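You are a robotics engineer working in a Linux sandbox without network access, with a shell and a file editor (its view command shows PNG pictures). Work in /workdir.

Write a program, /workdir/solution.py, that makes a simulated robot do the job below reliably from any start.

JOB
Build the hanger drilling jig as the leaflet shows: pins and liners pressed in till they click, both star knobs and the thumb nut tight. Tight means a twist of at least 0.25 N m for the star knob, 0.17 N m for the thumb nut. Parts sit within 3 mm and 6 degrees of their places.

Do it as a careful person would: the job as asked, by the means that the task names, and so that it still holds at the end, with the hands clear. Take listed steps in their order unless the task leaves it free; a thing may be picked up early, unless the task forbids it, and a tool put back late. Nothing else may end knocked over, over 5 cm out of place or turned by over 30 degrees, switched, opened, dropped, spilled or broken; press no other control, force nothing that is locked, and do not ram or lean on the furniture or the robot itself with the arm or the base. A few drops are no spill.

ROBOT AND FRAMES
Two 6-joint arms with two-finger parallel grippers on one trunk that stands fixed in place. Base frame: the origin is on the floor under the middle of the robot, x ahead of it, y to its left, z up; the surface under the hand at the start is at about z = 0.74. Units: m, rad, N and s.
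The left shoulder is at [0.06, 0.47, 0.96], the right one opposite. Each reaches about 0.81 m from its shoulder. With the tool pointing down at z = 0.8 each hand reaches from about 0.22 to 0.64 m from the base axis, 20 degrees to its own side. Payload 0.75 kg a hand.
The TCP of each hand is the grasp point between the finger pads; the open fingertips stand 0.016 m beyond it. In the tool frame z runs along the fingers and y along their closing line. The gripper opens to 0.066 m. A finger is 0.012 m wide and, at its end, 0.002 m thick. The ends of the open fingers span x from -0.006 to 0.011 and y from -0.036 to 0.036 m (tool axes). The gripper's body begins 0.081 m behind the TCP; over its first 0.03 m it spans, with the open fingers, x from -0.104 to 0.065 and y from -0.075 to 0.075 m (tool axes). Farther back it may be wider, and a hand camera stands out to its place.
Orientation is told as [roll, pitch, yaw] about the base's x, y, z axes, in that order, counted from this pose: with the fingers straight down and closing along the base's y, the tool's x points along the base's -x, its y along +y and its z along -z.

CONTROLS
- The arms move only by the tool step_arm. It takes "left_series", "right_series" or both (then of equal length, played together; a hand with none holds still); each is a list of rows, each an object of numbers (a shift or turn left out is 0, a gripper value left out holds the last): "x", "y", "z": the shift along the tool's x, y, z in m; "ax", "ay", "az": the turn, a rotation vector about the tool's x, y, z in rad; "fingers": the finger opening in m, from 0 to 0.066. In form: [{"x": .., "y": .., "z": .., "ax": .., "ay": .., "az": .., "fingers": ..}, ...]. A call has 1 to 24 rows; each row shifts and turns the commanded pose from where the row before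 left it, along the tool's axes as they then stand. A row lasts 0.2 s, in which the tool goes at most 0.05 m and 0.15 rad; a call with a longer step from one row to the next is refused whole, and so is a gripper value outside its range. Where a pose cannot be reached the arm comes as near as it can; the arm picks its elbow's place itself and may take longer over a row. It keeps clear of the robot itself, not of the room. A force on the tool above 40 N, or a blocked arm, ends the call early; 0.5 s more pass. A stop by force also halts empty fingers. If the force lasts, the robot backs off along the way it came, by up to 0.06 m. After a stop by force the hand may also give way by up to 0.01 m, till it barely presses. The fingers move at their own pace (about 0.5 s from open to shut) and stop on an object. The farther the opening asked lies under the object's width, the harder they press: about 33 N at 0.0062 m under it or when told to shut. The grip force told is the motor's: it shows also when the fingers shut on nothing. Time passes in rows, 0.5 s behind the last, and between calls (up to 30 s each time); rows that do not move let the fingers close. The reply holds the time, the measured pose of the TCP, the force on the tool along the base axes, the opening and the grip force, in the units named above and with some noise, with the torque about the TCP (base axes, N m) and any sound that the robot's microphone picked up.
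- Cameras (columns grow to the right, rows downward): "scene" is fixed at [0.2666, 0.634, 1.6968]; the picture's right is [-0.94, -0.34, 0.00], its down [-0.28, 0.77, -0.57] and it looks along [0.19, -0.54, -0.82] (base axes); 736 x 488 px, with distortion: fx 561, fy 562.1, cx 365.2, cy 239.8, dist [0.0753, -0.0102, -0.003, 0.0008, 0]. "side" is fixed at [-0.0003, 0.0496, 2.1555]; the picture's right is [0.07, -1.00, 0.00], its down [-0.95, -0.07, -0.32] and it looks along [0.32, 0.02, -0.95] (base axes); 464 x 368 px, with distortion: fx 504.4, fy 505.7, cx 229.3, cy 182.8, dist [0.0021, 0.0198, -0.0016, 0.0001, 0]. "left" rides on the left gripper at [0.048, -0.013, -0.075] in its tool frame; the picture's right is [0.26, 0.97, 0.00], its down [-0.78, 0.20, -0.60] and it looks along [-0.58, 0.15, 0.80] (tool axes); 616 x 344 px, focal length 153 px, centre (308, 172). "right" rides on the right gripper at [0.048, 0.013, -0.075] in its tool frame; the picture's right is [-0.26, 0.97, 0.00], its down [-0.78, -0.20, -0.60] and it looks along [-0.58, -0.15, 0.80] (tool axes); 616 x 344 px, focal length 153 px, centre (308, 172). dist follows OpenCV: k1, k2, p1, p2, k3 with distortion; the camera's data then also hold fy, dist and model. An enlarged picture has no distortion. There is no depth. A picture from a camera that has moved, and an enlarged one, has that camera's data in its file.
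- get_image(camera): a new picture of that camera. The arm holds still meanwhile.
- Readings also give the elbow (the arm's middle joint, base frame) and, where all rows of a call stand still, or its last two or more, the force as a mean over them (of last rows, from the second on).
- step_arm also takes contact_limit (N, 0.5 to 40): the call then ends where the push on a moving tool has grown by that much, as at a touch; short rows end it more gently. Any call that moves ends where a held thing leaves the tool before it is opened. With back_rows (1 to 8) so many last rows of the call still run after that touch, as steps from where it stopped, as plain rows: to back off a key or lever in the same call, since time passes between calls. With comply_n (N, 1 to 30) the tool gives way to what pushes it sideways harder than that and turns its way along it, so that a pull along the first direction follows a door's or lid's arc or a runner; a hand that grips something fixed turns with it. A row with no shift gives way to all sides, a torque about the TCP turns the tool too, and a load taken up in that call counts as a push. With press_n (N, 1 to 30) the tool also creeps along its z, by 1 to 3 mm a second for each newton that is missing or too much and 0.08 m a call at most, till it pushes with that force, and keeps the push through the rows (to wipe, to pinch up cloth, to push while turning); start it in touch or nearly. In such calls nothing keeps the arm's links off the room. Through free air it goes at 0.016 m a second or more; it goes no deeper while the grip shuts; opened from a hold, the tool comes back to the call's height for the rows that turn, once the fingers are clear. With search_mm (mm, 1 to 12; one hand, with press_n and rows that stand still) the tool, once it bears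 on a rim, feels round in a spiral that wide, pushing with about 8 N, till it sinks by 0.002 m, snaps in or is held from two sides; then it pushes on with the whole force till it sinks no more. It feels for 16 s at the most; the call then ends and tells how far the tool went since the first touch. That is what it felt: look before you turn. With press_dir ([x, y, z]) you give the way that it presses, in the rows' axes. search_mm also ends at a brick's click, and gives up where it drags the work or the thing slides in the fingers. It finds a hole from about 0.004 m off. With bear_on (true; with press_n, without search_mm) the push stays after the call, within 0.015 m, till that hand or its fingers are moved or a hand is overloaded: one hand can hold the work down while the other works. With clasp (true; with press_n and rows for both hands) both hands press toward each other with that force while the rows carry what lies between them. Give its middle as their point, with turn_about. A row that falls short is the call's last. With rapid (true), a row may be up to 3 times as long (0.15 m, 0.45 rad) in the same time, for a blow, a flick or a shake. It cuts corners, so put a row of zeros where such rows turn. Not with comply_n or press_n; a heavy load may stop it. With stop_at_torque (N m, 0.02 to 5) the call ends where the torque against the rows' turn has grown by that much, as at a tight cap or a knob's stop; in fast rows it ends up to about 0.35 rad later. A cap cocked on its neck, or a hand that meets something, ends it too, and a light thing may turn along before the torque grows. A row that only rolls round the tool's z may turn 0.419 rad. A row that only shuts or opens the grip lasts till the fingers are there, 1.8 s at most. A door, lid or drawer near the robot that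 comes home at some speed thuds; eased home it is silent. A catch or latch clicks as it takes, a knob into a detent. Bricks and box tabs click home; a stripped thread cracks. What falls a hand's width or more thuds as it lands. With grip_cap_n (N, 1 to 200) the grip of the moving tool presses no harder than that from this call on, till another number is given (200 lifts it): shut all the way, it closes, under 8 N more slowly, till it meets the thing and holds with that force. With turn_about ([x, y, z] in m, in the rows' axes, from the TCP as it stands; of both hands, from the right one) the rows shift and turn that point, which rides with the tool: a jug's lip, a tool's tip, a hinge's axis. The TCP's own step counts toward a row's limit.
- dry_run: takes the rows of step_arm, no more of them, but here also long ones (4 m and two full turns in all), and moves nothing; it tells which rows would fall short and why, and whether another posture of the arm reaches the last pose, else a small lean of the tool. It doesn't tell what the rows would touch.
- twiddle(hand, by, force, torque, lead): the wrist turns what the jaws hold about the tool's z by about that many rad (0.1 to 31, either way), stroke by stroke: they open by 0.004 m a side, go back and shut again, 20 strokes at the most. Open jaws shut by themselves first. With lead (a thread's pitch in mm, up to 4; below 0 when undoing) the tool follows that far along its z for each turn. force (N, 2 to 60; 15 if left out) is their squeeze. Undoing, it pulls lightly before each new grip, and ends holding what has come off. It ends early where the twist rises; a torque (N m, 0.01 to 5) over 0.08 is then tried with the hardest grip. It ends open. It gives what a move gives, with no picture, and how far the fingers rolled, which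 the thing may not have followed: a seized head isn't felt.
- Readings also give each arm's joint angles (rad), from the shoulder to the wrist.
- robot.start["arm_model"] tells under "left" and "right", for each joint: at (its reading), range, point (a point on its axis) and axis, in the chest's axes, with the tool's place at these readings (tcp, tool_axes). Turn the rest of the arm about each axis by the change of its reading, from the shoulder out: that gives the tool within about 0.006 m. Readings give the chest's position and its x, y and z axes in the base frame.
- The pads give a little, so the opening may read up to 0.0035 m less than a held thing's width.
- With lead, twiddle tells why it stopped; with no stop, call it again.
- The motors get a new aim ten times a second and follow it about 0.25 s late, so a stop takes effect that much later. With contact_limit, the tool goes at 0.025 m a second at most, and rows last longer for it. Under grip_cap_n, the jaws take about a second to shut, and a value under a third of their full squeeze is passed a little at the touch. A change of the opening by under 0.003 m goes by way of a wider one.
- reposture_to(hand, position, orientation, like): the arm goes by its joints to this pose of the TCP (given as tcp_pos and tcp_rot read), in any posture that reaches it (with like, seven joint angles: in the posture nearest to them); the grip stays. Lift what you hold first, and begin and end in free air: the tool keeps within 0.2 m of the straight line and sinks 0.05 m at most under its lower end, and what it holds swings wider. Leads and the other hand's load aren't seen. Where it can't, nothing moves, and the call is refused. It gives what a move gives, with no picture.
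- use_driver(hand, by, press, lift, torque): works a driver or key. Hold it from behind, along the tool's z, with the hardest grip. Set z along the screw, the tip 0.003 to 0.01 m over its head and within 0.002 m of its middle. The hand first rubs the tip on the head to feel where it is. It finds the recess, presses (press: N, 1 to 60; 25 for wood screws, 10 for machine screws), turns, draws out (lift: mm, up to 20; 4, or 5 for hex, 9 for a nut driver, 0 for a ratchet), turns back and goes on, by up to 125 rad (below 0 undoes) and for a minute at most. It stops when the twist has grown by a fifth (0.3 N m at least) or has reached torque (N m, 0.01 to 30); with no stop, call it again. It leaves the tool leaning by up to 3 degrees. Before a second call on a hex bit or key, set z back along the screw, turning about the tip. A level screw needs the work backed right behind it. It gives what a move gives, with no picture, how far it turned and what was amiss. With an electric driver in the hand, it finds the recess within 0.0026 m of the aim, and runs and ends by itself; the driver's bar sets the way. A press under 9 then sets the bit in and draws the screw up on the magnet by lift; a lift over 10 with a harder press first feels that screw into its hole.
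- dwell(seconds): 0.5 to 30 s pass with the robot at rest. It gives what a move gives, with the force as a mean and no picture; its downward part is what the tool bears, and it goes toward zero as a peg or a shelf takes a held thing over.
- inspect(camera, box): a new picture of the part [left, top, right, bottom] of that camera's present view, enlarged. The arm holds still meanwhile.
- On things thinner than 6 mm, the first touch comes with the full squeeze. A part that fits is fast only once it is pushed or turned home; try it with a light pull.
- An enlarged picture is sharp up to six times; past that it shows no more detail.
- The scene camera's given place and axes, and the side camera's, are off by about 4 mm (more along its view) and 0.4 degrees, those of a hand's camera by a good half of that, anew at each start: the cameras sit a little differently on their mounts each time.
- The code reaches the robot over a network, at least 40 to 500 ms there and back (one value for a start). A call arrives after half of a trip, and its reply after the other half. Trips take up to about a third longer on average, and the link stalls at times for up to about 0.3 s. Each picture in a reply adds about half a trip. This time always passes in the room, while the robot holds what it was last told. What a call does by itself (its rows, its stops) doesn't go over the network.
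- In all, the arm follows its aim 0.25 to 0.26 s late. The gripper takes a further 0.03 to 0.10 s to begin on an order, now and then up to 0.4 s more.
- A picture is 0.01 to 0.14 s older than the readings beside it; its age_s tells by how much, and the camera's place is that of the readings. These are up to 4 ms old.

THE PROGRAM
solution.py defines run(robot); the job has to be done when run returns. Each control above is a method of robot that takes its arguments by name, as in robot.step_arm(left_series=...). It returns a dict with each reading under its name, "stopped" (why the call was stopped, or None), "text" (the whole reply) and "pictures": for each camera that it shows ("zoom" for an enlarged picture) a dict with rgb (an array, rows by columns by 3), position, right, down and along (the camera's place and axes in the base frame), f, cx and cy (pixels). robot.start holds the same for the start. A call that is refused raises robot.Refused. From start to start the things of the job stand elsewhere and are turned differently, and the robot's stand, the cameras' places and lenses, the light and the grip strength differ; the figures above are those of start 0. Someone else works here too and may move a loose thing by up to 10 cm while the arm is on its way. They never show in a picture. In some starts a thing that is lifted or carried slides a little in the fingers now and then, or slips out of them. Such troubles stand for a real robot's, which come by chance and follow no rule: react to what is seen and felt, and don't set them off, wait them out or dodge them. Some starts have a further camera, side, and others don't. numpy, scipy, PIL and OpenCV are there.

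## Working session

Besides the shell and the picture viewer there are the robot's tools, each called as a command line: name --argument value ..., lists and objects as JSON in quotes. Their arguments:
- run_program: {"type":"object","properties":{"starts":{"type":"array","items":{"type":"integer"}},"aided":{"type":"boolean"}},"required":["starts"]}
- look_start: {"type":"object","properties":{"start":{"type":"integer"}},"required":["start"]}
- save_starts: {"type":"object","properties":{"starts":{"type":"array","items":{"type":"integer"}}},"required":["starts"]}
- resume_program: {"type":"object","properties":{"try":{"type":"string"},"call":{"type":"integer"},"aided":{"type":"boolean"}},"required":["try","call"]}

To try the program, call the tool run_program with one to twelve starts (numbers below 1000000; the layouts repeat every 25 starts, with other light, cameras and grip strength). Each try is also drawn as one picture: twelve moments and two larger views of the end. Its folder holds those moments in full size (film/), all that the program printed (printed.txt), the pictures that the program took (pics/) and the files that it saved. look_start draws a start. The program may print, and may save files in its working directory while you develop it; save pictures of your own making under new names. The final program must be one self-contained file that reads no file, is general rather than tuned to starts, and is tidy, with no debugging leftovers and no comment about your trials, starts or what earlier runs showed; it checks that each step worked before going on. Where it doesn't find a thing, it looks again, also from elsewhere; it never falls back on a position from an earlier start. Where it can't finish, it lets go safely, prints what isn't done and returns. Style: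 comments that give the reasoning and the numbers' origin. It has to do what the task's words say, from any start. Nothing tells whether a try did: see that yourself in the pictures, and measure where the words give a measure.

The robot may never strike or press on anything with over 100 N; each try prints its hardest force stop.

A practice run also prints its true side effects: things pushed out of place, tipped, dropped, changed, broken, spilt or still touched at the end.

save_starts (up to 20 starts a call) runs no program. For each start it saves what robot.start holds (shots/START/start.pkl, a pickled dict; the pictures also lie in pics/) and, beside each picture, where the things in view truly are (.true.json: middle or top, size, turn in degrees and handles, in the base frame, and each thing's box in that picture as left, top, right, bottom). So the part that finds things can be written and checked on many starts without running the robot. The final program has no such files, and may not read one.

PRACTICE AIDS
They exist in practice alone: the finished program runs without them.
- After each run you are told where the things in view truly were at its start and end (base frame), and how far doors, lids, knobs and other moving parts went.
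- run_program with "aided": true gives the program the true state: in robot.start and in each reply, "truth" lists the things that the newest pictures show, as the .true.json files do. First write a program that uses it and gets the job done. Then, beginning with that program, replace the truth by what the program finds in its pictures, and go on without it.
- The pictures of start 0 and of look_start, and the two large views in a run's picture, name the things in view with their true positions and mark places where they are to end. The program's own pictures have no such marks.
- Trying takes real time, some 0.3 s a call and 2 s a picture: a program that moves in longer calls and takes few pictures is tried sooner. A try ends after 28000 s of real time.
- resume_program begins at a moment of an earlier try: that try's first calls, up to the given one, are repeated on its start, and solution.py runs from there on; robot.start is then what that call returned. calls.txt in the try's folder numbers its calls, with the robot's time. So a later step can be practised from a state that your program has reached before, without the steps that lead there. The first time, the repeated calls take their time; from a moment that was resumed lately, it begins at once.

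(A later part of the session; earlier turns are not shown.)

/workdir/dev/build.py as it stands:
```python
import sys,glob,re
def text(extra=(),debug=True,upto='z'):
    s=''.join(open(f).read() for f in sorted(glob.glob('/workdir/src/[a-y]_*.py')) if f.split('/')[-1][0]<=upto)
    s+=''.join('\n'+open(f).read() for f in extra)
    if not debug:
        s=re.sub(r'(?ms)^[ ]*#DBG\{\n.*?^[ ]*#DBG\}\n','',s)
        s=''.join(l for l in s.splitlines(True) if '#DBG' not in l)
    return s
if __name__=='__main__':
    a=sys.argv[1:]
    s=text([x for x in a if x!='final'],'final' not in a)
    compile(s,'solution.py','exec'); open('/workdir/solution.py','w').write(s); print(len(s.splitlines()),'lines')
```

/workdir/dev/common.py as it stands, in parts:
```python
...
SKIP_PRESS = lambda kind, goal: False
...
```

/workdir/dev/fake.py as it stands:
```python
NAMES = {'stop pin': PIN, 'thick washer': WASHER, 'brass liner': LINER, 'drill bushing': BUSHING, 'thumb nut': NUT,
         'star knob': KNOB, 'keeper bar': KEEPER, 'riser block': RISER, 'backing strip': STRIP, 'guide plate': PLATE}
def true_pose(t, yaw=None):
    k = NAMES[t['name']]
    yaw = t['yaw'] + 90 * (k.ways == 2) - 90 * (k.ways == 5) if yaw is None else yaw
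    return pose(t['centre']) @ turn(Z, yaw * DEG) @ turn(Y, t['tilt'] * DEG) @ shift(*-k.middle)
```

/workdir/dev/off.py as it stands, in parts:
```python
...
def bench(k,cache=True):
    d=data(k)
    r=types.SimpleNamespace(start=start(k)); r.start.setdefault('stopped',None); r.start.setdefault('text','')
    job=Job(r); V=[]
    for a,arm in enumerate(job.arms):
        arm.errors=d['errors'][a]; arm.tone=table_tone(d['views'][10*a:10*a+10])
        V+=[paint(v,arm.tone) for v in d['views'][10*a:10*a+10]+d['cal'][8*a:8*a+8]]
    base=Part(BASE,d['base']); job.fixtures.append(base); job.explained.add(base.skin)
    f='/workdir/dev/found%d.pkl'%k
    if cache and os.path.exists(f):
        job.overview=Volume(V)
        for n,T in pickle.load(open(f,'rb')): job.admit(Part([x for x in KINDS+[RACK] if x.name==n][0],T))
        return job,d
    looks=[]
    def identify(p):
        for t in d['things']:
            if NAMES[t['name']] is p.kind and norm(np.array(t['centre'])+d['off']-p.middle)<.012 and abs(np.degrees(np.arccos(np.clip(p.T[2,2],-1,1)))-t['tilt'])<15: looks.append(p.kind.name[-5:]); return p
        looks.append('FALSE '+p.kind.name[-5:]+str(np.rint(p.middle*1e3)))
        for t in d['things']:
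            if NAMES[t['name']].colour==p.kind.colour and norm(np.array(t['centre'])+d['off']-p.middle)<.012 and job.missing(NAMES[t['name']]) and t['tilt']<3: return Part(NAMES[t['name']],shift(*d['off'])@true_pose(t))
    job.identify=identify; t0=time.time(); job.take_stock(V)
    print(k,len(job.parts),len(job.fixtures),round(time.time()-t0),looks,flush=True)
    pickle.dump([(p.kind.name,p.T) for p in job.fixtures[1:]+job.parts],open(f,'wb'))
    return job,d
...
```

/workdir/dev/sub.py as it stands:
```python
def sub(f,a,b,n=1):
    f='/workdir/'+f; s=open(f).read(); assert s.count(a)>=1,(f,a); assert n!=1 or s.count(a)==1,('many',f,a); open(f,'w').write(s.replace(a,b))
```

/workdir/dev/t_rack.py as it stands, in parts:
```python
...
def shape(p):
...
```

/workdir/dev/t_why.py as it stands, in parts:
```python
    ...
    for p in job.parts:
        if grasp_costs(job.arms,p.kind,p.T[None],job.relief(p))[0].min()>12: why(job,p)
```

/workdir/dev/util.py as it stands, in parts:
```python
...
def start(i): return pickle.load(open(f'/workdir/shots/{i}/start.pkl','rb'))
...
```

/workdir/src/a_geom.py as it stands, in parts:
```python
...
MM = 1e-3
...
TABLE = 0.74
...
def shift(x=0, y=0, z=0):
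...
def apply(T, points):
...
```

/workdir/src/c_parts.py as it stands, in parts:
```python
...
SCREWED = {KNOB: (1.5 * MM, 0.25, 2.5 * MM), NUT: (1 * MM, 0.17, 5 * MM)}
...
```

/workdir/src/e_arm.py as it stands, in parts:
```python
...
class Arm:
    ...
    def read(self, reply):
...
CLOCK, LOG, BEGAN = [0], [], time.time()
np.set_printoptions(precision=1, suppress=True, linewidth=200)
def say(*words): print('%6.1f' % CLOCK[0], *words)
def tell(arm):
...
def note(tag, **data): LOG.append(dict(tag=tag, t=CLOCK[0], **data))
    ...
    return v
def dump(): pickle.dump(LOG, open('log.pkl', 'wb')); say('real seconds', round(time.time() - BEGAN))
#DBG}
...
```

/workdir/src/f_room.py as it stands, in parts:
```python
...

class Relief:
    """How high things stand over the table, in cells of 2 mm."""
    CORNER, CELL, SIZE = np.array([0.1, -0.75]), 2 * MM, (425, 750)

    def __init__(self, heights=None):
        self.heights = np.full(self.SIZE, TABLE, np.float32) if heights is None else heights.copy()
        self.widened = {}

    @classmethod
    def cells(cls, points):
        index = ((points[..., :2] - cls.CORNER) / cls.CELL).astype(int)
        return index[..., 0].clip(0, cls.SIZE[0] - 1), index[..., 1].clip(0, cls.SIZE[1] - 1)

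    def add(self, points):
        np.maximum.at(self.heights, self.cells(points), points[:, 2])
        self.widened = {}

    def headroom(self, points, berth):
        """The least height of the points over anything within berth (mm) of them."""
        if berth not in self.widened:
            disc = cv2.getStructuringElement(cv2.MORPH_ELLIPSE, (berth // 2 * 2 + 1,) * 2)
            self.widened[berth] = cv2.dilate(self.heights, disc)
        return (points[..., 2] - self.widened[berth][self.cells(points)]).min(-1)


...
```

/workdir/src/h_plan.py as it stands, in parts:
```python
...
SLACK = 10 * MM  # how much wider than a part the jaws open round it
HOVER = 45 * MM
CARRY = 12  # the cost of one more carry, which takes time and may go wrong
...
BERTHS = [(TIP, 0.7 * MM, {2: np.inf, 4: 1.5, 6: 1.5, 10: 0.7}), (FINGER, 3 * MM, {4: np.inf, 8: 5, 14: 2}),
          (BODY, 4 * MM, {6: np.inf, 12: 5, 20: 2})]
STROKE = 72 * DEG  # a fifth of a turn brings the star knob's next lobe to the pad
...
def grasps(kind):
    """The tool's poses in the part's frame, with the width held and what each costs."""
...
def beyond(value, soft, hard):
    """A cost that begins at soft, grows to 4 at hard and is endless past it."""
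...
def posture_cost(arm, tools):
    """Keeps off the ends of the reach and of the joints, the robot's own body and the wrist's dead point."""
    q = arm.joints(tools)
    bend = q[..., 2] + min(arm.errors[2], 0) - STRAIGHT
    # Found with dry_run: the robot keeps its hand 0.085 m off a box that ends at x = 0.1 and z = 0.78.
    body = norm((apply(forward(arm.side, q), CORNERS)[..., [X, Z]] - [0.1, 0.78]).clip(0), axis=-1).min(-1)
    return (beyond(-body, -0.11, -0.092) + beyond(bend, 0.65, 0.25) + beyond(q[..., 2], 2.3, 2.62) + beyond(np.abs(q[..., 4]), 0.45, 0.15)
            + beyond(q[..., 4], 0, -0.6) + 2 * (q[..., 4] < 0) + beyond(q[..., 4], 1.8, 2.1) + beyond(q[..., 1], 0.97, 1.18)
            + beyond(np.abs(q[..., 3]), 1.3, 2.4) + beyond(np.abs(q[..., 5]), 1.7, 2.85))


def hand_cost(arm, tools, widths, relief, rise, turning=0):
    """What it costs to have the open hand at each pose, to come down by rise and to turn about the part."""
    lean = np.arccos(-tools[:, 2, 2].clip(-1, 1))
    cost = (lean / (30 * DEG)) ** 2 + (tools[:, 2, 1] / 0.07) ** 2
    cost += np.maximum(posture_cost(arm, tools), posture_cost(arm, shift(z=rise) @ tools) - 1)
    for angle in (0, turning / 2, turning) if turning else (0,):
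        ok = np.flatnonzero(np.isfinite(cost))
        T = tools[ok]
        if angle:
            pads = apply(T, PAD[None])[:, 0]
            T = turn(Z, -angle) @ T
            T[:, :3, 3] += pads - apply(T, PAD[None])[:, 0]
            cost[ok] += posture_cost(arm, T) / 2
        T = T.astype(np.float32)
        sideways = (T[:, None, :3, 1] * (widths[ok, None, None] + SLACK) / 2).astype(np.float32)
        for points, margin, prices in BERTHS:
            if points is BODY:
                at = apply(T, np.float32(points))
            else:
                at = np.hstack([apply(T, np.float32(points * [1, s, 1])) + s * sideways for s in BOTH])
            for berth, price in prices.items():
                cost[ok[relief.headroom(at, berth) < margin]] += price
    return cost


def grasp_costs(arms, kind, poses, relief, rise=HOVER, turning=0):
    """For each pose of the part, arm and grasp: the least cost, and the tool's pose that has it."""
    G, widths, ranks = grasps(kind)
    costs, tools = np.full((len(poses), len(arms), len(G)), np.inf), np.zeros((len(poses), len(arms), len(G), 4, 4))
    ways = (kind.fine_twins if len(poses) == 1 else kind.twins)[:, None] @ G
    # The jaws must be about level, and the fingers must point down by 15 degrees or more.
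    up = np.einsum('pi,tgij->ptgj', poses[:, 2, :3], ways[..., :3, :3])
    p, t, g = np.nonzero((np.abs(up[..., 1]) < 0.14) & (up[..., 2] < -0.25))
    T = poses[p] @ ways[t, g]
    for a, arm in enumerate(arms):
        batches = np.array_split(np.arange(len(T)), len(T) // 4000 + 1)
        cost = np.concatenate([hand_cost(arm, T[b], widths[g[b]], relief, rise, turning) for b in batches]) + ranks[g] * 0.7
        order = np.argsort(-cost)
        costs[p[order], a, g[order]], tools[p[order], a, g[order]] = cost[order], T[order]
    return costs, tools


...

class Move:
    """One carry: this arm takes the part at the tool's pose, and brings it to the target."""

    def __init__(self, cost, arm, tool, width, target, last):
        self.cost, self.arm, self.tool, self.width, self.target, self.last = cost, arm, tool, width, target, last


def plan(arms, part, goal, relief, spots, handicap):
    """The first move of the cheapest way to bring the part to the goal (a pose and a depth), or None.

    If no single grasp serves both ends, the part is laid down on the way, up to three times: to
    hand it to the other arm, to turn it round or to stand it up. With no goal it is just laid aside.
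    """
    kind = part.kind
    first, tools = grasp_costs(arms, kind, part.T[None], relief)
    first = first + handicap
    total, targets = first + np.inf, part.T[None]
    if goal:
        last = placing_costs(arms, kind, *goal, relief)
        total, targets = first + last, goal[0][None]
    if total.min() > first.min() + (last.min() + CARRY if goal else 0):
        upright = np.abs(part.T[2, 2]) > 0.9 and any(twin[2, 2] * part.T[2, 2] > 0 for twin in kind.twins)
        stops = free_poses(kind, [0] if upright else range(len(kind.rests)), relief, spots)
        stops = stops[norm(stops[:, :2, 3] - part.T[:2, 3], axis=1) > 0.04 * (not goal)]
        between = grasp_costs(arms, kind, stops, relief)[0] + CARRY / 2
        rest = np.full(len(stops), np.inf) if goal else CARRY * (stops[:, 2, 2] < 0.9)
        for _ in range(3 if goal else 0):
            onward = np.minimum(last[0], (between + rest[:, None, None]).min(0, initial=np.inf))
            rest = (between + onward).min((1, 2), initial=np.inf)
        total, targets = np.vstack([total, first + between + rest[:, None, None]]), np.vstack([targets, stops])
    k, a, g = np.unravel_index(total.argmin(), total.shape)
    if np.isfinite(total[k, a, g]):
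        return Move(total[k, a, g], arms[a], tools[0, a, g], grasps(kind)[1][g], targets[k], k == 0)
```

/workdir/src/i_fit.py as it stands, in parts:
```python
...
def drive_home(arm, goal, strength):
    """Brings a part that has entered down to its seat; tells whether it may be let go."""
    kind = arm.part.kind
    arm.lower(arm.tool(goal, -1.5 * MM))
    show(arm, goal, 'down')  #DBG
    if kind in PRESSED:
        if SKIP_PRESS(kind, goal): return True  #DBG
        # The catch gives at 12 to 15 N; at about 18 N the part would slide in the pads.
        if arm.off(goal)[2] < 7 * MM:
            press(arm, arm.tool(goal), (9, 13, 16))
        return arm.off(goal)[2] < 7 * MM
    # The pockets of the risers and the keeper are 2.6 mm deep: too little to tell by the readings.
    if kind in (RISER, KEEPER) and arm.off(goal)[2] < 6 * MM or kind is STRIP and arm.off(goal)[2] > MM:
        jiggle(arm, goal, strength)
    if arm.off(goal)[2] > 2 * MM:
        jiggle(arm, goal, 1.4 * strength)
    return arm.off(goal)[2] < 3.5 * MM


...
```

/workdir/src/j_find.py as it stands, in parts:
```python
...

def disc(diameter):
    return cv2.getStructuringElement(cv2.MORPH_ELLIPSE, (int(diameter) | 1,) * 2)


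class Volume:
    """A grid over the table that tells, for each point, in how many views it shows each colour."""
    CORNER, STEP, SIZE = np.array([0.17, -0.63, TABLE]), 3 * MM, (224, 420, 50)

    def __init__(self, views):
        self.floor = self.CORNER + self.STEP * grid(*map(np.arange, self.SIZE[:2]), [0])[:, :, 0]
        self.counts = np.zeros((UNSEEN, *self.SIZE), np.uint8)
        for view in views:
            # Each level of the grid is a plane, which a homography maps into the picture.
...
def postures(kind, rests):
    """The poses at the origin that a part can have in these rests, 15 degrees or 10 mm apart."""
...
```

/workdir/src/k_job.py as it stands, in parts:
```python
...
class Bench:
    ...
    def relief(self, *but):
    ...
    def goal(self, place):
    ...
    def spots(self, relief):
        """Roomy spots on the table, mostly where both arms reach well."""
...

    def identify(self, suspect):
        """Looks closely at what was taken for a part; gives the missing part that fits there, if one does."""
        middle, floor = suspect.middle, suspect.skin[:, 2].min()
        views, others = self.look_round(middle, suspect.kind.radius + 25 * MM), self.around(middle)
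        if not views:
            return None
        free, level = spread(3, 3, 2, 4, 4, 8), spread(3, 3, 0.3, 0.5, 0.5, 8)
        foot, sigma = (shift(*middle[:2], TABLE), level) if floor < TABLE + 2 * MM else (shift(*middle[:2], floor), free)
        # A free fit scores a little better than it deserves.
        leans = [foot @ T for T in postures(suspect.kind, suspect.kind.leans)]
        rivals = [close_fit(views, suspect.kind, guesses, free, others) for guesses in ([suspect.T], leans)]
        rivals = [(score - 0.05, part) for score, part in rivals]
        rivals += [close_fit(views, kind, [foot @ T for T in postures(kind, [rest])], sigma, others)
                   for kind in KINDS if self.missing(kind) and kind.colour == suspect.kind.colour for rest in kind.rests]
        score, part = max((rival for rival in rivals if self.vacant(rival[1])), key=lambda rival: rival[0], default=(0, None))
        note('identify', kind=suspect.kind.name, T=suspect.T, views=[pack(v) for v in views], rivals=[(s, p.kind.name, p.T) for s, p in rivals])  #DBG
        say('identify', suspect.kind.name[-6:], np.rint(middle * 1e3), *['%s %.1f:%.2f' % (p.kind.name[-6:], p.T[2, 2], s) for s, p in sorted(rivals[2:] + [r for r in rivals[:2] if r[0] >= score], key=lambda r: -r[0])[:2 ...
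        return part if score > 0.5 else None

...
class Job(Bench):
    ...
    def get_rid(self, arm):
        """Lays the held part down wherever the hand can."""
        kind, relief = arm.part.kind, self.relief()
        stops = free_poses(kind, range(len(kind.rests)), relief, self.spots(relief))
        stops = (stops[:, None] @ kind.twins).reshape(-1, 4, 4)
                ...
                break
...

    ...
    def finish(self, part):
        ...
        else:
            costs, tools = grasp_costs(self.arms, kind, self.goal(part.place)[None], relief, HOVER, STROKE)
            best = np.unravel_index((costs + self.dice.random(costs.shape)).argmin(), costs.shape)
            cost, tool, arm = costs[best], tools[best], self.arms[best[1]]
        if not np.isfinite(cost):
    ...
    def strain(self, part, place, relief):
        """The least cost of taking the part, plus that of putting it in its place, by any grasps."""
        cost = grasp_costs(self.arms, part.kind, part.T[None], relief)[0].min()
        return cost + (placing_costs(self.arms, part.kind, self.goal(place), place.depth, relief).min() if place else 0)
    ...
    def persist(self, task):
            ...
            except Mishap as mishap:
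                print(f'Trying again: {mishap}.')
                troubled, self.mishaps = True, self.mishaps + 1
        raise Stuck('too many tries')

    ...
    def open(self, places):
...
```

```bash
cd /workdir; cat > /tmp/ed.py <<'E'
import sys; sys.path.insert(0,'/workdir/dev')
from sub import sub
P='src/h_plan.py'
s=open(P).read()
a=s.index('def grasp_costs'); b=s.index('class Move')
s=s[:a]+'''def grasp_costs(arms, kind, T, relief, rise=HOVER, turning=0, fine=True):
    """For each arm and grasp of a part at T: the least cost, and the tool's pose that has it."""
    G, widths, ranks = grasps(kind)
    costs, tools = np.full((len(arms), len(G)), np.inf), np.zeros((len(arms), len(G), 4, 4))
    ways = T @ (kind.fine_twins if fine else kind.twins)[:, None] @ G
    # The jaws must be about level, and the fingers must point down by 15 degrees or more.
    usable = (np.abs(ways[..., 2, 1]) < 0.14) & (ways[..., 2, 2] < -0.25)
    ways, g = ways[usable], np.nonzero(usable)[1]
    for a, arm in enumerate(arms):
        cost = hand_cost(arm, ways, widths[g], relief, rise, turning) + ranks[g] * 0.7
        order = np.argsort(-cost)
        costs[a, g[order]], tools[a, g[order]] = cost[order], ways[order]
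    return costs, tools


def placing_costs(arms, kind, goal, depth, relief):
    """Putting in is the finer work, so its costs count double."""
    return 2 * grasp_costs(arms, kind, goal, relief, depth + 8 * MM, STROKE * (kind in SCREWED))[0]


def free_poses(kind, rests, relief, spots):
    """Poses in which the part could be laid down at these spots; other than upright, only at the first few."""
    poses = [shift(*spot) @ T for spot in spots for T in postures(kind, rests[:1])]
    poses = np.array(poses + [shift(*spot) @ T for spot in spots[:5] for T in postures(kind, rests[1:])[::2]])
    outline = apply(poses, kind.shape.points[::len(kind.shape.points) // 150 + 1])
    outline[..., 2] = TABLE
    return poses[relief.headroom(outline, 12) > -MM]


'''+s[b:]
a=s.index('    kind = part.kind\n    first, tools')
s=s[:a]+'''    kind = part.kind
    first, tools = grasp_costs(arms, kind, part.T, relief)
    first, last = first + handicap, placing_costs(arms, kind, *goal, relief) if goal else np.zeros(1)
    total, targets = (first + (last if goal else np.inf))[None], (goal[0] if goal else part.T)[None]
    if total.min() > first.min() + last.min() + CARRY:
        upright = (part.T @ kind.twins)[:, 2, 2].max() > 0.9
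        stops = free_poses(kind, kind.rests[:1] if upright else kind.rests, relief, spots)
        stops = stops[norm(stops[:, :2, 3] - part.T[:2, 3], axis=1) > 0.04 * (not goal)]
        between = np.reshape([grasp_costs(arms, kind, T, relief, fine=False)[0] for T in stops], (-1, *first.shape)) + CARRY / 2
        rest = np.full(len(stops), np.inf) if goal else CARRY * (stops[:, 2, 2] < 0.9)
        for _ in range(3 if goal else 0):
            onward = np.minimum(last, (between + rest[:, None, None]).min(0, initial=np.inf))
            rest = (between + onward).min((1, 2), initial=np.inf)
        total, targets = np.vstack([total, first + between + rest[:, None, None]]), np.vstack([targets, stops])
    k, a, g = np.unravel_index(total.argmin(), total.shape)
    if np.isfinite(total[k, a, g]):
        return Move(total[k, a, g], arms[a], tools[a, g], grasps(kind)[1][g], targets[k], k == 0)
'''
s=s.replace('beyond(q[..., 1], 0.97, 1.18)','beyond(q[..., 1], 0.97, 1.2)')
s=s.replace('''        T = T.astype(np.float32)
        sideways = (T[:, None, :3, 1] * (widths[ok, None, None] + SLACK) / 2).astype(np.float32)
        for points, margin, prices in BERTHS:
''','''        T = T.astype(np.float32)
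        sideways = (T[:, None, :3, 1] * (widths[ok, None, None] + SLACK) / 2).astype(np.float32)
        for points, margin, prices in BERTHS:
''')
open(P,'w').write(s)
K='src/k_job.py'
sub(K,'grasp_costs(self.arms, part.kind, part.T[None], relief)','grasp_costs(self.arms, part.kind, part.T, relief)')
sub(K,'self.goal(part.place)[None], relief','self.goal(part.place), relief')
sub(K,'self.arms[best[1]]','self.arms[best[0]]')
sub(K,'free_poses(kind, range(len(kind.rests)), relief','free_poses(kind, kind.rests, relief')
sub('src/f_room.py','''    def headroom(self, points, berth):
        """The least height of the points over anything within berth (mm) of them."""
        if berth not in self.widened:
            disc = cv2.getStructuringElement(cv2.MORPH_ELLIPSE, (berth // 2 * 2 + 1,) * 2)
            self.widened[berth] = cv2.dilate(self.heights, disc)
''','''    def headroom(self, points, berth):
        """The least height of the points over anything within berth (mm) of them."""
        if berth not in self.widened:
            self.widened[berth] = cv2.dilate(self.heights, disc(berth))
''')
s=open('src/j_find.py').read()
a=s.index('def disc('); b=s.index('class Volume')
d=s[a:b]; open('src/j_find.py','w').write(s[:a]+s[b:])
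sub('src/f_room.py','class Relief:',d+'class Relief:')
E
python3 /tmp/ed.py; cd dev; sed -i 's/p\.T\[None\]/p.T/; s/g\[None\]/g/; s/\[i\[1\]\]/[i[0]]/' t_why.py t_goal.py t_map.py; export OMP_NUM_THREADS=1 OPENBLAS_NUM_THREADS=1; (timeout 570 python3 t_plan.py 0 1 3 6 7 > /tmp/o1 2>&1 &  timeout 570 python3 t_plan.py 11 13 18 19 17 >/tmp/o2 2>&1; python3 t_why.py 1 >> /tmp/o2; wait); cat /tmp/o1 /tmp/o2
```

```text
0 base [570. 127.] 41 s 421 | pin>:r21 liner>:r15 bushing~:r39 bushing>:r14 bar>:r22
1 base [517. 168.] 65 s 470 liner~:l48 | pin~:l32 pin>:r15 washer>:r18 knob>:r17 bushing>:r19
3 base [572.  35.] 38 s 524 bushing>:l12 | pin:l33 STUCK(stop pin [array([ 462., -180.,  760.])]) strip>:l35 strip:l23 riser>:l25 washer>:r18 bar>:r23
6 base [529. -30.] 43 s 559 liner>:r14 | pin~:r36 riser>:l12 knob>:r14 bushing~:r30
7 base [513.  28.] 48 s 596 bushing>:r19 | pin>:r23 pin:r20 liner>:r7 riser>:l13 knob>:r12
11 base [518.  83.] 49 s 425 | pin>:r19 pin~:r32 washer>:r14 nut>:r15
13 base [525. -34.] 43 s 450 bushing>:r19 | pin~:r31 riser>:l12 knob>:r14
18 base [521.  75.] 31 s 496 bushing>:l10 | knob>:r14
19 base [523.  30.] 32 s 558 bushing>:l23 | pin:r23 riser>:l13 knob>:r12
17 base [566.  71.] 29 s 613 | pin:l21 bushing>:r22 bar>:r17 nut>:r17
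== 1
liner [629.  61. 753.] [ 1.   -0.07  0.01]
   left 64 clear [ 2 14  6] lean 37 yaw -54 rank 5 posture 4.4 bend 0.49 q4 0.68
   left 64 clear [-2 14  2] lean 44 yaw -48 rank 5 posture 1.5 bend 0.72 q4 0.41
   right no posture
```

```bash
cd /workdir; df -h . | tail -1; python3 - <<'E'
import sys; sys.path.insert(0,'/workdir/dev')
from sub import sub
sub('src/e_arm.py',"def say(*words): print('%6.1f' % CLOCK[0], *words)","SAID = []\ndef say(*words): SAID.append(' '.join(map(str, ('%6.1f' % CLOCK[0], *words))))")
sub('src/e_arm.py',"def dump(): pickle.dump(LOG, open('log.pkl', 'wb')); say('real seconds', round(time.time() - BEGAN))","def dump(): pickle.dump(LOG, open('log.pkl', 'wb')); open('say.txt', 'w').write('\\n'.join(SAID) + '\\n'); print('sim', round(CLOCK[0]), 'real', round(time.time() - BEGAN))")
sub('src/k_job.py',"""                print(f'Trying again: {mishap}.')
""","""                print(f'Trying again: {mishap}.')
                say('MISHAP', mishap)  #DBG
""")
sub('src/i_fit.py',"        if SKIP_PRESS(kind, goal): return True  #DBG\n","")
E
cat > dev/x11.py <<'E'
def truly(arm, kind, goal, fresh=False):
    if fresh and arm.robot.start.get('truth'): arm.robot.get_image(camera=arm.name)
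    th = [t for t in arm.robot.last.get('truth', []) if NAMES.get(t['name']) is kind]
    if th:
        t = min(th, key=lambda t: norm(np.array(t['centre']) - goal[:3, 3])); say('   truth', t['centre'], t['yaw'], t['tilt'])
class Spy:
    def __init__(self, robot): self.robot, self.start, self.Refused, self.last, self.n = robot, robot.start, robot.Refused, {}, 0
    def __getattr__(self, name):
        def call(**kw):
            self.n += 1
            r = getattr(self.robot, name)(**kw)
            if r.get('truth'): self.last = r; note('truth', things=r['truth'])
            return r
        return call
_run = run
def run(robot):
    try: _run(Spy(robot))
    finally: dump()
E
python3 dev/build.py dev/fake.py dev/x11.py
```

```text
/dev/vda        252G  2.4G   79G   3% /
2054 lines
```

run_program --starts '[200,201,202,204,205,206,207,208,209,210,212,214]' --aided true

```text
start 200: the simulator could not run this start; take another

start 201: the program ran to its end; ended at 1320 s after 582 calls; force stops 0; side effects: none; picture: runs/035_start201/film.png
truly, at the start (base frame, m): backing strip middle [0.332, 0.113, 0.746], turned 26.0 degrees; guide plate middle [0.501, 0.412, 0.758], turned -4.0 degrees; riser block middle [0.314, 0.473, 0.764], turned -64.0 degrees; thick washer middle [0.364, 0.231, 0.744], turned -80.0 degrees; drill bushing middle [0.641, -0.08, 0.758], turned -83.0 degrees; riser block middle [0.313, 0.304, 0.764], turned 49.0 degrees; thick washer middle [0.566, -0.16, 0.744], turned 49.0 degrees; drill bushing middle [0.441, -0.157, 0.758], turned 29.0 degrees; keeper bar middle [0.293, -0.104, 0.751], turned -165.0 degrees; stop pin middle [0.491, -0.19, 0.76], turned -56.0 degrees; star knob middle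 [0.665, -0.207, 0.754], turned -69.0 degrees; brass liner middle [0.634, 0.064, 0.752], turned 86.0 degrees; stop pin middle [0.505, 0.017, 0.748], turned -1.0 degrees; star knob middle [0.373, -0.055, 0.754], turned -103.0 degrees; brass liner middle [0.28, -0.006, 0.75], turned 162.0 degrees; thumb nut middle [0.418, 0.027, 0.749], turned -29.0 degrees
truly, at the end (base frame, m): backing strip middle [0.52, 0.17, 0.752], turned 90.0 degrees; guide plate middle [0.521, 0.17, 0.822], turned -90.0 degrees; riser block middle [0.519, 0.255, 0.779], turned -90.0 degrees; thick washer middle [0.52, 0.255, 0.82], turned -82.0 degrees; drill bushing middle [0.641, -0.08, 0.758], turned -83.0 degrees; riser block middle [0.52, 0.085, 0.779], turned 90.0 degrees; thick washer middle [0.52, 0.084, 0.82], turned 54.0 degrees; drill bushing middle [0.441, -0.157, 0.758], turned 29.0 degrees; keeper bar middle [0.293, -0.104, 0.751], turned -165.0 degrees; stop pin middle [0.59, 0.125, 0.766], turned -46.0 degrees; star knob middle [0.519, 0.086, 0.838], turned -121.0 degrees; brass liner middle [0.634, 0.064, 0.752], turned 86.0 degrees; stop pin middle [0.59, 0.214, 0.766], turned -13.0 degrees; star knob middle [0.52, 0.254, 0.838], turned 20.0 degrees; brass liner middle [0.476, 0.17, 0.814], turned 161.0 degrees; thumb nut middle [0.418, 0.027, 0.749], turned -29.0 degrees
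Trying again: the left arm refused a move (it found no way there; nothing moved).
Giving up: no way was found to bring the liner to its place.
Not done: liner, bushing, bushing, keeper bar, thumb nut.
sim 1320 real 2888

start 202: the program ran to its end; ended at 1406 s after 819 calls; force stops 0; side effects: none; picture: runs/035_start202/film.png
truly, at the start (base frame, m): backing strip middle [0.324, 0.209, 0.746], turned 70.0 degrees; guide plate middle [0.532, 0.259, 0.758], turned -15.0 degrees; riser block middle [0.297, 0.369, 0.764], turned -29.0 degrees; thick washer middle [0.324, -0.042, 0.744], turned 168.0 degrees; drill bushing middle [0.336, 0.109, 0.758], turned 138.0 degrees; riser block middle [0.32, 0.285, 0.764], turned -82.0 degrees; thick washer middle [0.317, -0.207, 0.744], turned -135.0 degrees; drill bushing middle [0.331, -0.272, 0.758], turned 37.0 degrees; keeper bar middle [0.398, -0.076, 0.751], turned -11.0 degrees; stop pin middle [0.382, 0.136, 0.76], turned 83.0 degrees; star knob middle [0.514, -0.273, 0.754], turned -38.0 degrees; brass liner middle [0.4, -0.178, 0.75], turned -135.0 degrees; stop pin middle [0.483, -0.071, 0.76], turned 0.0 degrees; star knob middle [0.317, 0.017, 0.754], turned 98.0 degrees; brass liner middle [0.371, 0.005, 0.75], turned -107.0 degrees; thumb nut middle [0.324, -0.131, 0.749], turned 83.0 degrees
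truly, at the end (base frame, m): backing strip middle [0.52, 0.07, 0.752], turned -90.0 degrees; guide plate middle [0.52, 0.069, 0.822], turned -90.0 degrees; riser block middle [0.52, -0.015, 0.779], turned 90.0 degrees; thick washer middle [0.52, 0.155, 0.82], turned 168.0 degrees; drill bushing middle [0.566, 0.069, 0.824], turned -146.0 degrees; riser block middle [0.52, 0.155, 0.779], turned -90.0 degrees; thick washer middle [0.52, -0.015, 0.82], turned -102.0 degrees; drill bushing middle [0.475, 0.07, 0.824], turned 38.0 degrees; keeper bar middle [0.52, 0.069, 0.824], turned 91.0 degrees; stop pin middle [0.59, 0.115, 0.766], turned 100.0 degrees; star knob middle [0.52, -0.014, 0.838], turned 162.0 degrees; stop pin middle [0.59, 0.025, 0.766], turned 16.0 degrees; star knob middle [0.519, 0.156, 0.838], turned -122.0 degrees; brass liner middle [0.565, 0.069, 0.814], turned -39.0 degrees; thumb nut middle [0.52, 0.069, 0.843], turned 51.0 degrees; combination spanner middle [0.36, -0.605, 0.757], turned -90.0 degrees
Trying again: the riser would not go in.
Trying again: the left arm refused a move (it found no way there; nothing moved).
Trying again: the bushing slipped out.
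The jig is built.
sim 1406 real 3197

start 204: the simulator could not run this start; take another

start 205: the simulator could not run this start; take another

start 206: the program ran to its end; ended at 1754 s after 949 calls; force stops 0; side effects: none; picture: runs/035_start206/film.png
truly, at the start (base frame, m): backing strip middle [0.309, -0.084, 0.746], turned 156.0 degrees; guide plate middle [0.539, 0.233, 0.758], turned -2.0 degrees; riser block middle [0.305, 0.254, 0.764], turned -71.0 degrees; thick washer middle [0.286, -0.334, 0.744], turned -107.0 degrees; drill bushing middle [0.563, -0.17, 0.756], turned 104.0 degrees; riser block middle [0.393, 0.192, 0.764], turned -166.0 degrees; thick washer middle [0.409, -0.158, 0.744], turned 91.0 degrees; drill bushing middle [0.329, -0.26, 0.758], turned 166.0 degrees; keeper bar middle [0.319, 0.171, 0.751], turned -176.0 degrees; stop pin middle [0.555, -0.024, 0.766], turned 164.0 degrees; star knob middle [0.557, -0.395, 0.754], turned -161.0 degrees; brass liner middle [0.619, -0.123, 0.75], turned 11.0 degrees; stop pin middle [0.384, -0.196, 0.748], turned 146.0 degrees; star knob middle [0.349, -0.337, 0.754], turned -145.0 degrees; brass liner middle [0.368, -0.087, 0.75], turned -174.0 degrees; thumb nut middle [0.395, -0.223, 0.749], turned 61.0 degrees
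truly, at the end (base frame, m): backing strip middle [0.521, -0.029, 0.752], turned -90.0 degrees; guide plate middle [0.52, -0.03, 0.822], turned -90.0 degrees; riser block middle [0.52, 0.055, 0.779], turned -90.0 degrees; thick washer middle [0.52, -0.115, 0.82], turned 154.0 degrees; drill bushing middle [0.565, -0.031, 0.824], turned -150.0 degrees; riser block middle [0.52, -0.115, 0.779], turned -90.0 degrees; thick washer middle [0.52, 0.055, 0.82], turned 64.0 degrees; drill bushing middle [0.475, -0.031, 0.824], turned 79.0 degrees; keeper bar middle [0.52, -0.031, 0.824], turned 89.0 degrees; stop pin middle [0.59, 0.015, 0.766], turned -152.0 degrees; star knob middle [0.52, -0.116, 0.838], turned 23.0 degrees; brass liner middle [0.475, -0.03, 0.814], turned -62.0 degrees; stop pin middle [0.59, -0.075, 0.766], turned 118.0 degrees; star knob middle [0.519, 0.055, 0.838], turned -68.0 degrees; brass liner middle [0.565, -0.03, 0.814], turned -148.0 degrees; thumb nut middle [0.52, -0.03, 0.843], turned 97.0 degrees
Trying again: the right arm refused a move (it found no way there; nothing moved).
Trying again: the right arm refused a move (it found no way there; nothing moved).
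Trying again: the fingers missed the bushing.
Trying again: the left arm refused a move (it found no way there; nothing moved).
Trying again: the left arm refused a move (it found no way there; nothing moved).
Trying again: the left arm refused a move (it found no way there; nothing moved).
The jig is built.
sim 1754 real 3527

start 207: the program ran to its end; ended at 1706 s after 926 calls; force stops 0; side effects: none; picture: runs/035_start207/film.png
truly, at the start (base frame, m): backing strip middle [0.337, 0.137, 0.746], turned 148.0 degrees; guide plate middle [0.561, 0.267, 0.758], turned -78.0 degrees; riser block middle [0.295, 0.268, 0.764], turned 37.0 degrees; thick washer middle [0.344, 0.037, 0.744], turned -31.0 degrees; drill bushing middle [0.625, -0.027, 0.758], turned 11.0 degrees; riser block middle [0.437, 0.218, 0.764], turned -9.0 degrees; thick washer middle [0.334, -0.123, 0.744], turned 167.0 degrees; drill bushing middle [0.301, -0.179, 0.758], turned 93.0 degrees; keeper bar middle [0.358, -0.044, 0.751], turned -19.0 degrees; stop pin middle [0.387, -0.318, 0.76], turned -62.0 degrees; star knob middle [0.317, -0.269, 0.754], turned -45.0 degrees; brass liner middle [0.331, 0.114, 0.762], turned -157.0 degrees; stop pin middle [0.658, -0.302, 0.76], turned -75.0 degrees; star knob middle [0.405, -0.246, 0.754], turned 8.0 degrees; brass liner middle [0.569, -0.279, 0.752], turned -33.0 degrees; thumb nut middle [0.384, -0.137, 0.749], turned -146.0 degrees
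truly, at the end (base frame, m): backing strip middle [0.52, 0.02, 0.752], turned 90.0 degrees; guide plate middle [0.519, 0.019, 0.822], turned -90.0 degrees; riser block middle [0.52, 0.105, 0.779], turned 90.0 degrees; thick washer middle [0.52, 0.105, 0.82], turned -1.0 degrees; drill bushing middle [0.303, -0.008, 0.756], turned -33.0 degrees; riser block middle [0.52, -0.065, 0.779], turned 89.0 degrees; thick washer middle [0.52, -0.065, 0.82], turned -149.0 degrees; drill bushing middle [0.301, -0.179, 0.758], turned 93.0 degrees; keeper bar middle [0.358, -0.044, 0.751], turned -19.0 degrees; stop pin middle [0.59, -0.026, 0.766], turned 167.0 degrees; star knob middle [0.52, -0.066, 0.838], turned 7.0 degrees; brass liner middle [0.392, 0.018, 0.75], turned -157.0 degrees; stop pin middle [0.59, 0.065, 0.766], turned -9.0 degrees; star knob middle [0.385, -0.24, 0.759], turned 103.0 degrees; brass liner middle [0.569, -0.279, 0.752], turned -33.0 degrees; thumb nut middle [0.384, -0.137, 0.749], turned -146.0 degrees
Trying again: the bushing is not where it was.
Trying again: the left arm refused a move (it found no way there; nothing moved).
Trying again: the star knob slipped out.
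Giving up: no way was found to bring the star knob to its place.
Not done: star knob, liner, liner, bushing, bushing, keeper bar, thumb nut.
sim 1706 real 3420

start 208: the simulator could not run this start; take another

start 209: the program ran to its end; ended at 1522 s after 781 calls; force stops 0; side effects: none; picture: runs/035_start209/film.png
truly, at the start (base frame, m): backing strip middle [0.339, 0.116, 0.746], turned 0.0 degrees; guide plate middle [0.506, 0.352, 0.758], turned 122.0 degrees; riser block middle [0.284, 0.112, 0.764], turned 177.0 degrees; thick washer middle [0.287, -0.035, 0.744], turned -138.0 degrees; drill bushing middle [0.414, 0.142, 0.758], turned -32.0 degrees; riser block middle [0.317, 0.235, 0.764], turned 99.0 degrees; thick washer middle [0.387, -0.002, 0.744], turned -127.0 degrees; drill bushing middle [0.458, -0.291, 0.758], turned -57.0 degrees; keeper bar middle [0.266, -0.173, 0.751], turned -9.0 degrees; stop pin middle [0.34, 0.083, 0.772], turned 97.0 degrees; star knob middle [0.354, -0.26, 0.754], turned -163.0 degrees; brass liner middle [0.668, -0.191, 0.75], turned -47.0 degrees; stop pin middle [0.647, 0.111, 0.76], turned -4.0 degrees; star knob middle [0.37, -0.153, 0.754], turned 141.0 degrees; brass liner middle [0.516, -0.277, 0.75], turned 154.0 degrees; thumb nut middle [0.359, -0.061, 0.749], turned 42.0 degrees
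truly, at the end (base frame, m): backing strip middle [0.52, 0.07, 0.752], turned -90.0 degrees; guide plate middle [0.519, 0.07, 0.822], turned 90.0 degrees; riser block middle [0.52, -0.015, 0.779], turned -91.0 degrees; thick washer middle [0.52, -0.015, 0.82], turned -62.0 degrees; drill bushing middle [0.564, 0.07, 0.824], turned -106.0 degrees; riser block middle [0.52, 0.155, 0.779], turned 90.0 degrees; thick washer middle [0.521, 0.155, 0.82], turned -97.0 degrees; drill bushing middle [0.475, 0.069, 0.824], turned 14.0 degrees; keeper bar middle [0.52, 0.07, 0.824], turned 91.0 degrees; stop pin middle [0.59, 0.115, 0.766], turned 128.0 degrees; star knob middle [0.521, -0.015, 0.838], turned 98.0 degrees; brass liner middle [0.564, 0.07, 0.814], turned 12.0 degrees; stop pin middle [0.59, 0.025, 0.766], turned -5.0 degrees; star knob middle [0.521, 0.154, 0.838], turned 26.0 degrees; brass liner middle [0.474, 0.07, 0.814], turned -95.0 degrees; thumb nut middle [0.519, 0.07, 0.843], turned 46.0 degrees
Trying again: the stop pin would not go in.
The jig is built.
sim 1522 real 3373

start 210: the program ran to its end; ended at 1519 s after 736 calls; force stops 0; side effects: none; picture: runs/035_start210/film.png
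truly, at the start (base frame, m): backing strip middle [0.329, 0.161, 0.746], turned -143.0 degrees; guide plate middle [0.494, 0.309, 0.758], turned -85.0 degrees; riser block middle [0.344, 0.327, 0.764], turned 132.0 degrees; thick washer middle [0.353, 0.009, 0.744], turned 71.0 degrees; drill bushing middle [0.278, -0.166, 0.758], turned -54.0 degrees; riser block middle [0.304, 0.404, 0.764], turned -135.0 degrees; thick washer middle [0.331, 0.058, 0.744], turned 27.0 degrees; drill bushing middle [0.701, -0.283, 0.758], turned -80.0 degrees; keeper bar middle [0.276, -0.325, 0.751], turned 174.0 degrees; stop pin middle [0.473, -0.3, 0.76], turned 130.0 degrees; star knob middle [0.369, -0.06, 0.754], turned 87.0 degrees; brass liner middle [0.417, 0.021, 0.75], turned -172.0 degrees; stop pin middle [0.433, -0.078, 0.76], turned 14.0 degrees; star knob middle [0.565, -0.326, 0.754], turned -121.0 degrees; brass liner middle [0.335, -0.13, 0.75], turned 141.0 degrees; thumb nut middle [0.412, -0.262, 0.749], turned -28.0 degrees
truly, at the end (base frame, m): backing strip middle [0.519, 0.071, 0.752], turned 90.0 degrees; guide plate middle [0.52, 0.071, 0.822], turned -90.0 degrees; riser block middle [0.519, -0.015, 0.779], turned -90.0 degrees; thick washer middle [0.52, -0.016, 0.82], turned 95.0 degrees; drill bushing middle [0.565, 0.07, 0.824], turned -43.0 degrees; riser block middle [0.52, 0.155, 0.779], turned -90.0 degrees; thick washer middle [0.52, 0.155, 0.82], turned 27.0 degrees; drill bushing middle [0.476, 0.071, 0.824], turned -55.0 degrees; keeper bar middle [0.52, 0.071, 0.824], turned -90.0 degrees; stop pin middle [0.59, 0.025, 0.766], turned -151.0 degrees; star knob middle [0.52, 0.156, 0.838], turned 167.0 degrees; brass liner middle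 [0.565, 0.071, 0.814], turned 147.0 degrees; stop pin middle [0.589, 0.115, 0.766], turned -11.0 degrees; star knob middle [0.52, -0.014, 0.838], turned 170.0 degrees; brass liner middle [0.475, 0.071, 0.814], turned 89.0 degrees; thumb nut middle [0.52, 0.071, 0.843], turned -51.0 degrees
Trying again: the fingers missed the liner.
The jig is built.
sim 1519 real 3308

start 212: the simulator could not run this start; take another

start 214: the simulator could not run this start; take another
```

```bash
cd /workdir; ls -d runs/035*; ls runs/035_start200 2>/dev/null | head; grep -h identify runs/035_start*/say.txt | cut -c8- | awk '{printf "%s | ", $0} NR%2==0{print ""}' | sed 's/identify //g' | head -40
```

```text
runs/035_start200
runs/035_start201
runs/035_start202
runs/035_start204
runs/035_start205
runs/035_start206
runs/035_start207
runs/035_start208
runs/035_start209
runs/035_start210
runs/035_start212
runs/035_start214
pics
printed.txt
solution.py
mb nut [416.  33. 749.] mb nut 1.0:0.71 liner 1.0:0.42 | liner [278.   1. 749.] liner 1.0:0.81 liner -0.0:0.30 | 
op pin [ 490. -184.  760.] op pin 1.0:0.71 op pin -1.0:0.27 | liner [632.  71. 752.] liner 0.0:0.80 liner 0.2:0.49 | 
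op pin [503.  23. 748.] op pin 0.0:0.67 op pin -1.0:0.23 | op pin [291.  49. 747.] op pin -0.0:0.74 op pin -1.0:0.20 | 
liner [375.  18. 749.] liner 1.0:0.84 mb nut 1.0:0.52 | liner [ 404. -165.  750.] liner 1.0:0.84 mb nut 1.0:0.53 | 
mb nut [ 328. -118.  748.] mb nut 1.0:0.75 mb nut 0.0:0.31 | riser [394. 224. 765.] riser 1.0:0.88 riser -0.0:0.43 | 
riser [305. 170. 765.] riser 1.0:0.90 riser 0.0:0.35 | ushing [ 383. -187.  756.] ushing -0.3:0.71 ushing -1.0:0.24 | 
liner [367. -88. 749.] liner 1.0:0.81 mb nut 1.0:0.52 | liner [ 617. -126.  749.] liner 1.0:0.79 mb nut 1.0:0.51 | 
mb nut [ 393. -225.  749.] mb nut 1.0:0.70 mb nut -1.0:0.32 | ushing [ 561. -172.  756.] ushing -0.3:0.71 op pin -0.0:0.35 | 
op pin [ 382. -197.  748.] op pin -0.0:0.70 op pin -1.0:0.23 | op pin [554. -26. 766.] op pin 1.0:0.67 op pin -1.0:0.27 | 
liner [ 354. -141.  749.] liner 1.0:0.82 liner 0.2:0.36 | op pin [ 323. -190.  759.] op pin 1.0:0.73 op pin -1.0:0.24 | 
ushing [327. -12. 756.] ushing -0.3:0.70 ushing -1.0:0.24 | ushing [471. 132. 758.] ushing 1.0:0.79 ushing -1.0:0.33 | 
mb nut [ 384. -139.  749.] mb nut 1.0:0.75 liner 1.0:0.45 | liner [ 568. -282.  751.] liner 0.2:0.80 liner -0.0:0.45 | 
liner [332. 112. 761.] liner 1.0:0.88 liner 0.1:0.39 | ushing [ 656. -105.  756.] ushing -0.3:0.68 ushing -1.0:0.27 | 
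op pin [386.  80. 759.] op pin 1.0:0.77 op pin -1.0:0.28 | r knob [ 384. -243.  760.] r knob -0.0:0.45 r knob -1.0:0.32 | 
r knob [ 239. -240.  760.] r knob -0.0:0.34 r knob -1.0:0.27 | r knob [ 724. -113.  755.] r knob 0.3:0.44 r knob -0.0:0.41 | 
r knob [675. -71. 758.] r knob 0.7:0.36 r knob -0.0:0.19 | r knob [474.  10. 776.] r knob -0.0:0.33 r knob 1.0:0.32 | 
r knob [676. -56. 757.] r knob 0.7:0.37 r knob -0.0:0.16 | r knob [700. -92. 757.] r knob 1.0:0.33 r knob -0.0:0.32 | 
r knob [ 676. -106.  753.] r knob 0.6:0.33 r knob 0.0:0.23 | r knob [ 739. -146.  757.] r knob 0.0:0.20 r knob -1.0:0.13 | 
r knob [ 242. -224.  758.] r knob -0.0:0.32 r knob -1.0:0.27 | r knob [ 723. -147.  758.] r knob -0.0:0.21 r knob 1.0:0.13 | 
r knob [693. -49. 760.] r knob 1.0:0.35 r knob -0.0:0.28 | r knob [443.   3. 771.] r knob -1.0:0.29 r knob -0.0:0.29 | 
r knob [426.  -4. 768.] r knob 0.5:0.34 r knob 0.1:0.28 | r knob [445.  17. 782.] r knob -1.0:0.30 r knob 0.0:0.28 | 
r knob [ 237. -202.  759.] r knob 0.0:0.33 r knob -1.0:0.28 | r knob [449. -14. 790.] r knob 0.6:0.29 r knob -0.1:0.28 | 
r knob [ 241. -212.  757.] r knob 0.5:0.31 r knob 0.0:0.27 | r knob [ 714. -125.  760.] r knob 0.0:0.36 r knob 1.0:0.24 | 
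r knob [ 698. -114.  753.] r knob -0.0:0.38 r knob -1.0:0.29 | r knob [692. -72. 760.] r knob 0.5:0.31 r knob -0.0:0.28 | 
r knob [ 711. -110.  754.] r knob -0.0:0.35 r knob 1.0:0.30 | r knob [439. -12. 766.] r knob 0.0:0.26 r knob -1.0:0.22 | 
r knob [ 699. -135.  762.] r knob 0.0:0.37 r knob -1.0:0.20 | r knob [441.  -8. 792.] r knob 0.6:0.31 r knob 0.0:0.26 | 
r knob [ 384. -242.  760.] r knob -0.0:0.50 r knob 1.0:0.30 | r knob [690. 214. 759.] r knob 0.6:0.32 r knob -0.0:0.24 | 
r knob [687. 120. 758.] r knob 0.6:0.31 r knob -0.0:0.22 | r knob [ 713. -404.  763.] r knob 0.0:0.30 r knob -1.0:0.18 | 
r knob [ 654. -550.  757.] r knob 0.5:0.39 r knob 0.0:0.29 | r knob [730. 294. 763.] r knob -0.0:0.30 r knob 1.0:0.25 | 
r knob [ 664. -544.  758.] r knob 0.5:0.35 r knob 0.0:0.32 | r knob [244.  56. 762.] r knob 0.5:0.29 r knob 0.0:0.24 | 
r knob [693. 233. 756.] r knob 0.5:0.51 r knob -0.0:0.24 | liner [ 528. -283.  750.] liner 1.0:0.85 mb nut 1.0:0.52 | 
liner [ 680. -198.  750.] liner 1.0:0.83 mb nut 1.0:0.51 | mb nut [372. -66. 749.] mb nut 1.0:0.76 mb nut 0.0:0.29 | 
op pin [354.  78. 772.] op pin 1.0:0.76 op pin -1.0:0.31 | op pin [410.  39. 760.] op pin 1.0:0.74 op pin -1.0:0.25 | 
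liner [ 326. -130.  750.] liner 1.0:0.81 mb nut 1.0:0.51 | liner [409.  21. 750.] liner 1.0:0.79 mb nut 1.0:0.48 | 
mb nut [ 404. -262.  749.] mb nut 1.0:0.72 mb nut 0.0:0.29 | liner [ 308. -182.  749.] liner 1.0:0.81 liner -0.0:0.33 | 
```

```bash
cd /workdir; grep -E "MOVE|MISHAP|misfit" runs/035_start201/say.txt | cut -c1-110; echo; grep -E "MOVE|MISHAP|misfit" runs/035_start207/say.txt | cut -c1-110; free -m
```

```text
  49.6 misfit 0.34 8
 118.8 misfit 0.35 8
 315.3 MOVE liner left cost 43.5 [353.  10. 753.]
 334.9 MOVE stop pin left cost 32.2 [280.  37. 748.]
 370.7 MISHAP the left arm refused a move (it found no way there; nothing moved)
 421.6 MOVE stop pin left cost 22.7 [280.  37. 748.]
 458.8 MOVE stop pin left cost 12.2 
 548.5 MOVE stop pin right cost 16.3 [323. -21. 740.]
 584.2 MOVE stop pin left cost 4.5 
 624.9 MOVE backing strip left cost 1.4 
 665.6 MOVE riser left cost 0.4 
 720.2 MOVE riser left cost 1.2 
 767.4 MOVE guide plate left cost 0.0 
 831.5 MOVE washer left cost 0.0 
 867.3 MOVE washer right cost 18.2 [350.  18. 740.]
 904.1 MOVE washer left cost 4.4 
 945.2 MOVE star knob left cost 0.8 
1085.2 MOVE star knob right cost 17.1 [365.  -3. 740.]
1122.5 MOVE star knob left cost 2.8 
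1273.7 MOVE liner left cost 0.0 

  38.4 misfit 0.34 8
  92.6 misfit 0.44 8
 209.3 MOVE bushing right cost 19.2 [305. -15. 740.]
 228.7 MISHAP the bushing is not where it was
 267.3 MOVE bushing right cost 30.6 [296. -30. 762.]
 309.8 MOVE stop pin right cost 22.9 [392.  15. 740.]
 346.9 MOVE stop pin left cost 12.3 
 366.4 MISHAP the left arm refused a move (it found no way there; nothing moved)
 407.9 MOVE stop pin left cost 11.1 
 465.6 MOVE stop pin right cost 20.9 
 519.7 MOVE liner right cost 7.4 [392.  15. 740.]
 548.2 MOVE backing strip left cost 13.9 
 586.6 MOVE riser left cost 0.3 
 625.4 MOVE riser left cost 13.0 [290.  54. 740.]
 658.3 MOVE riser right cost 3.0 
 701.2 MOVE guide plate left cost 3.5 
 770.1 MOVE washer left cost 2.3 
 801.9 MOVE washer right cost 4.9 
 836.3 MOVE star knob right cost 12.6 [290.  66. 740.]
 851.5 MISHAP the star knob slipped out
1551.7 MOVE star knob right cost 4.4 
               total        used        free      shared  buff/cache   available
Mem:            3984         332        3665          13         212        3652
Swap:              0           0           0
```

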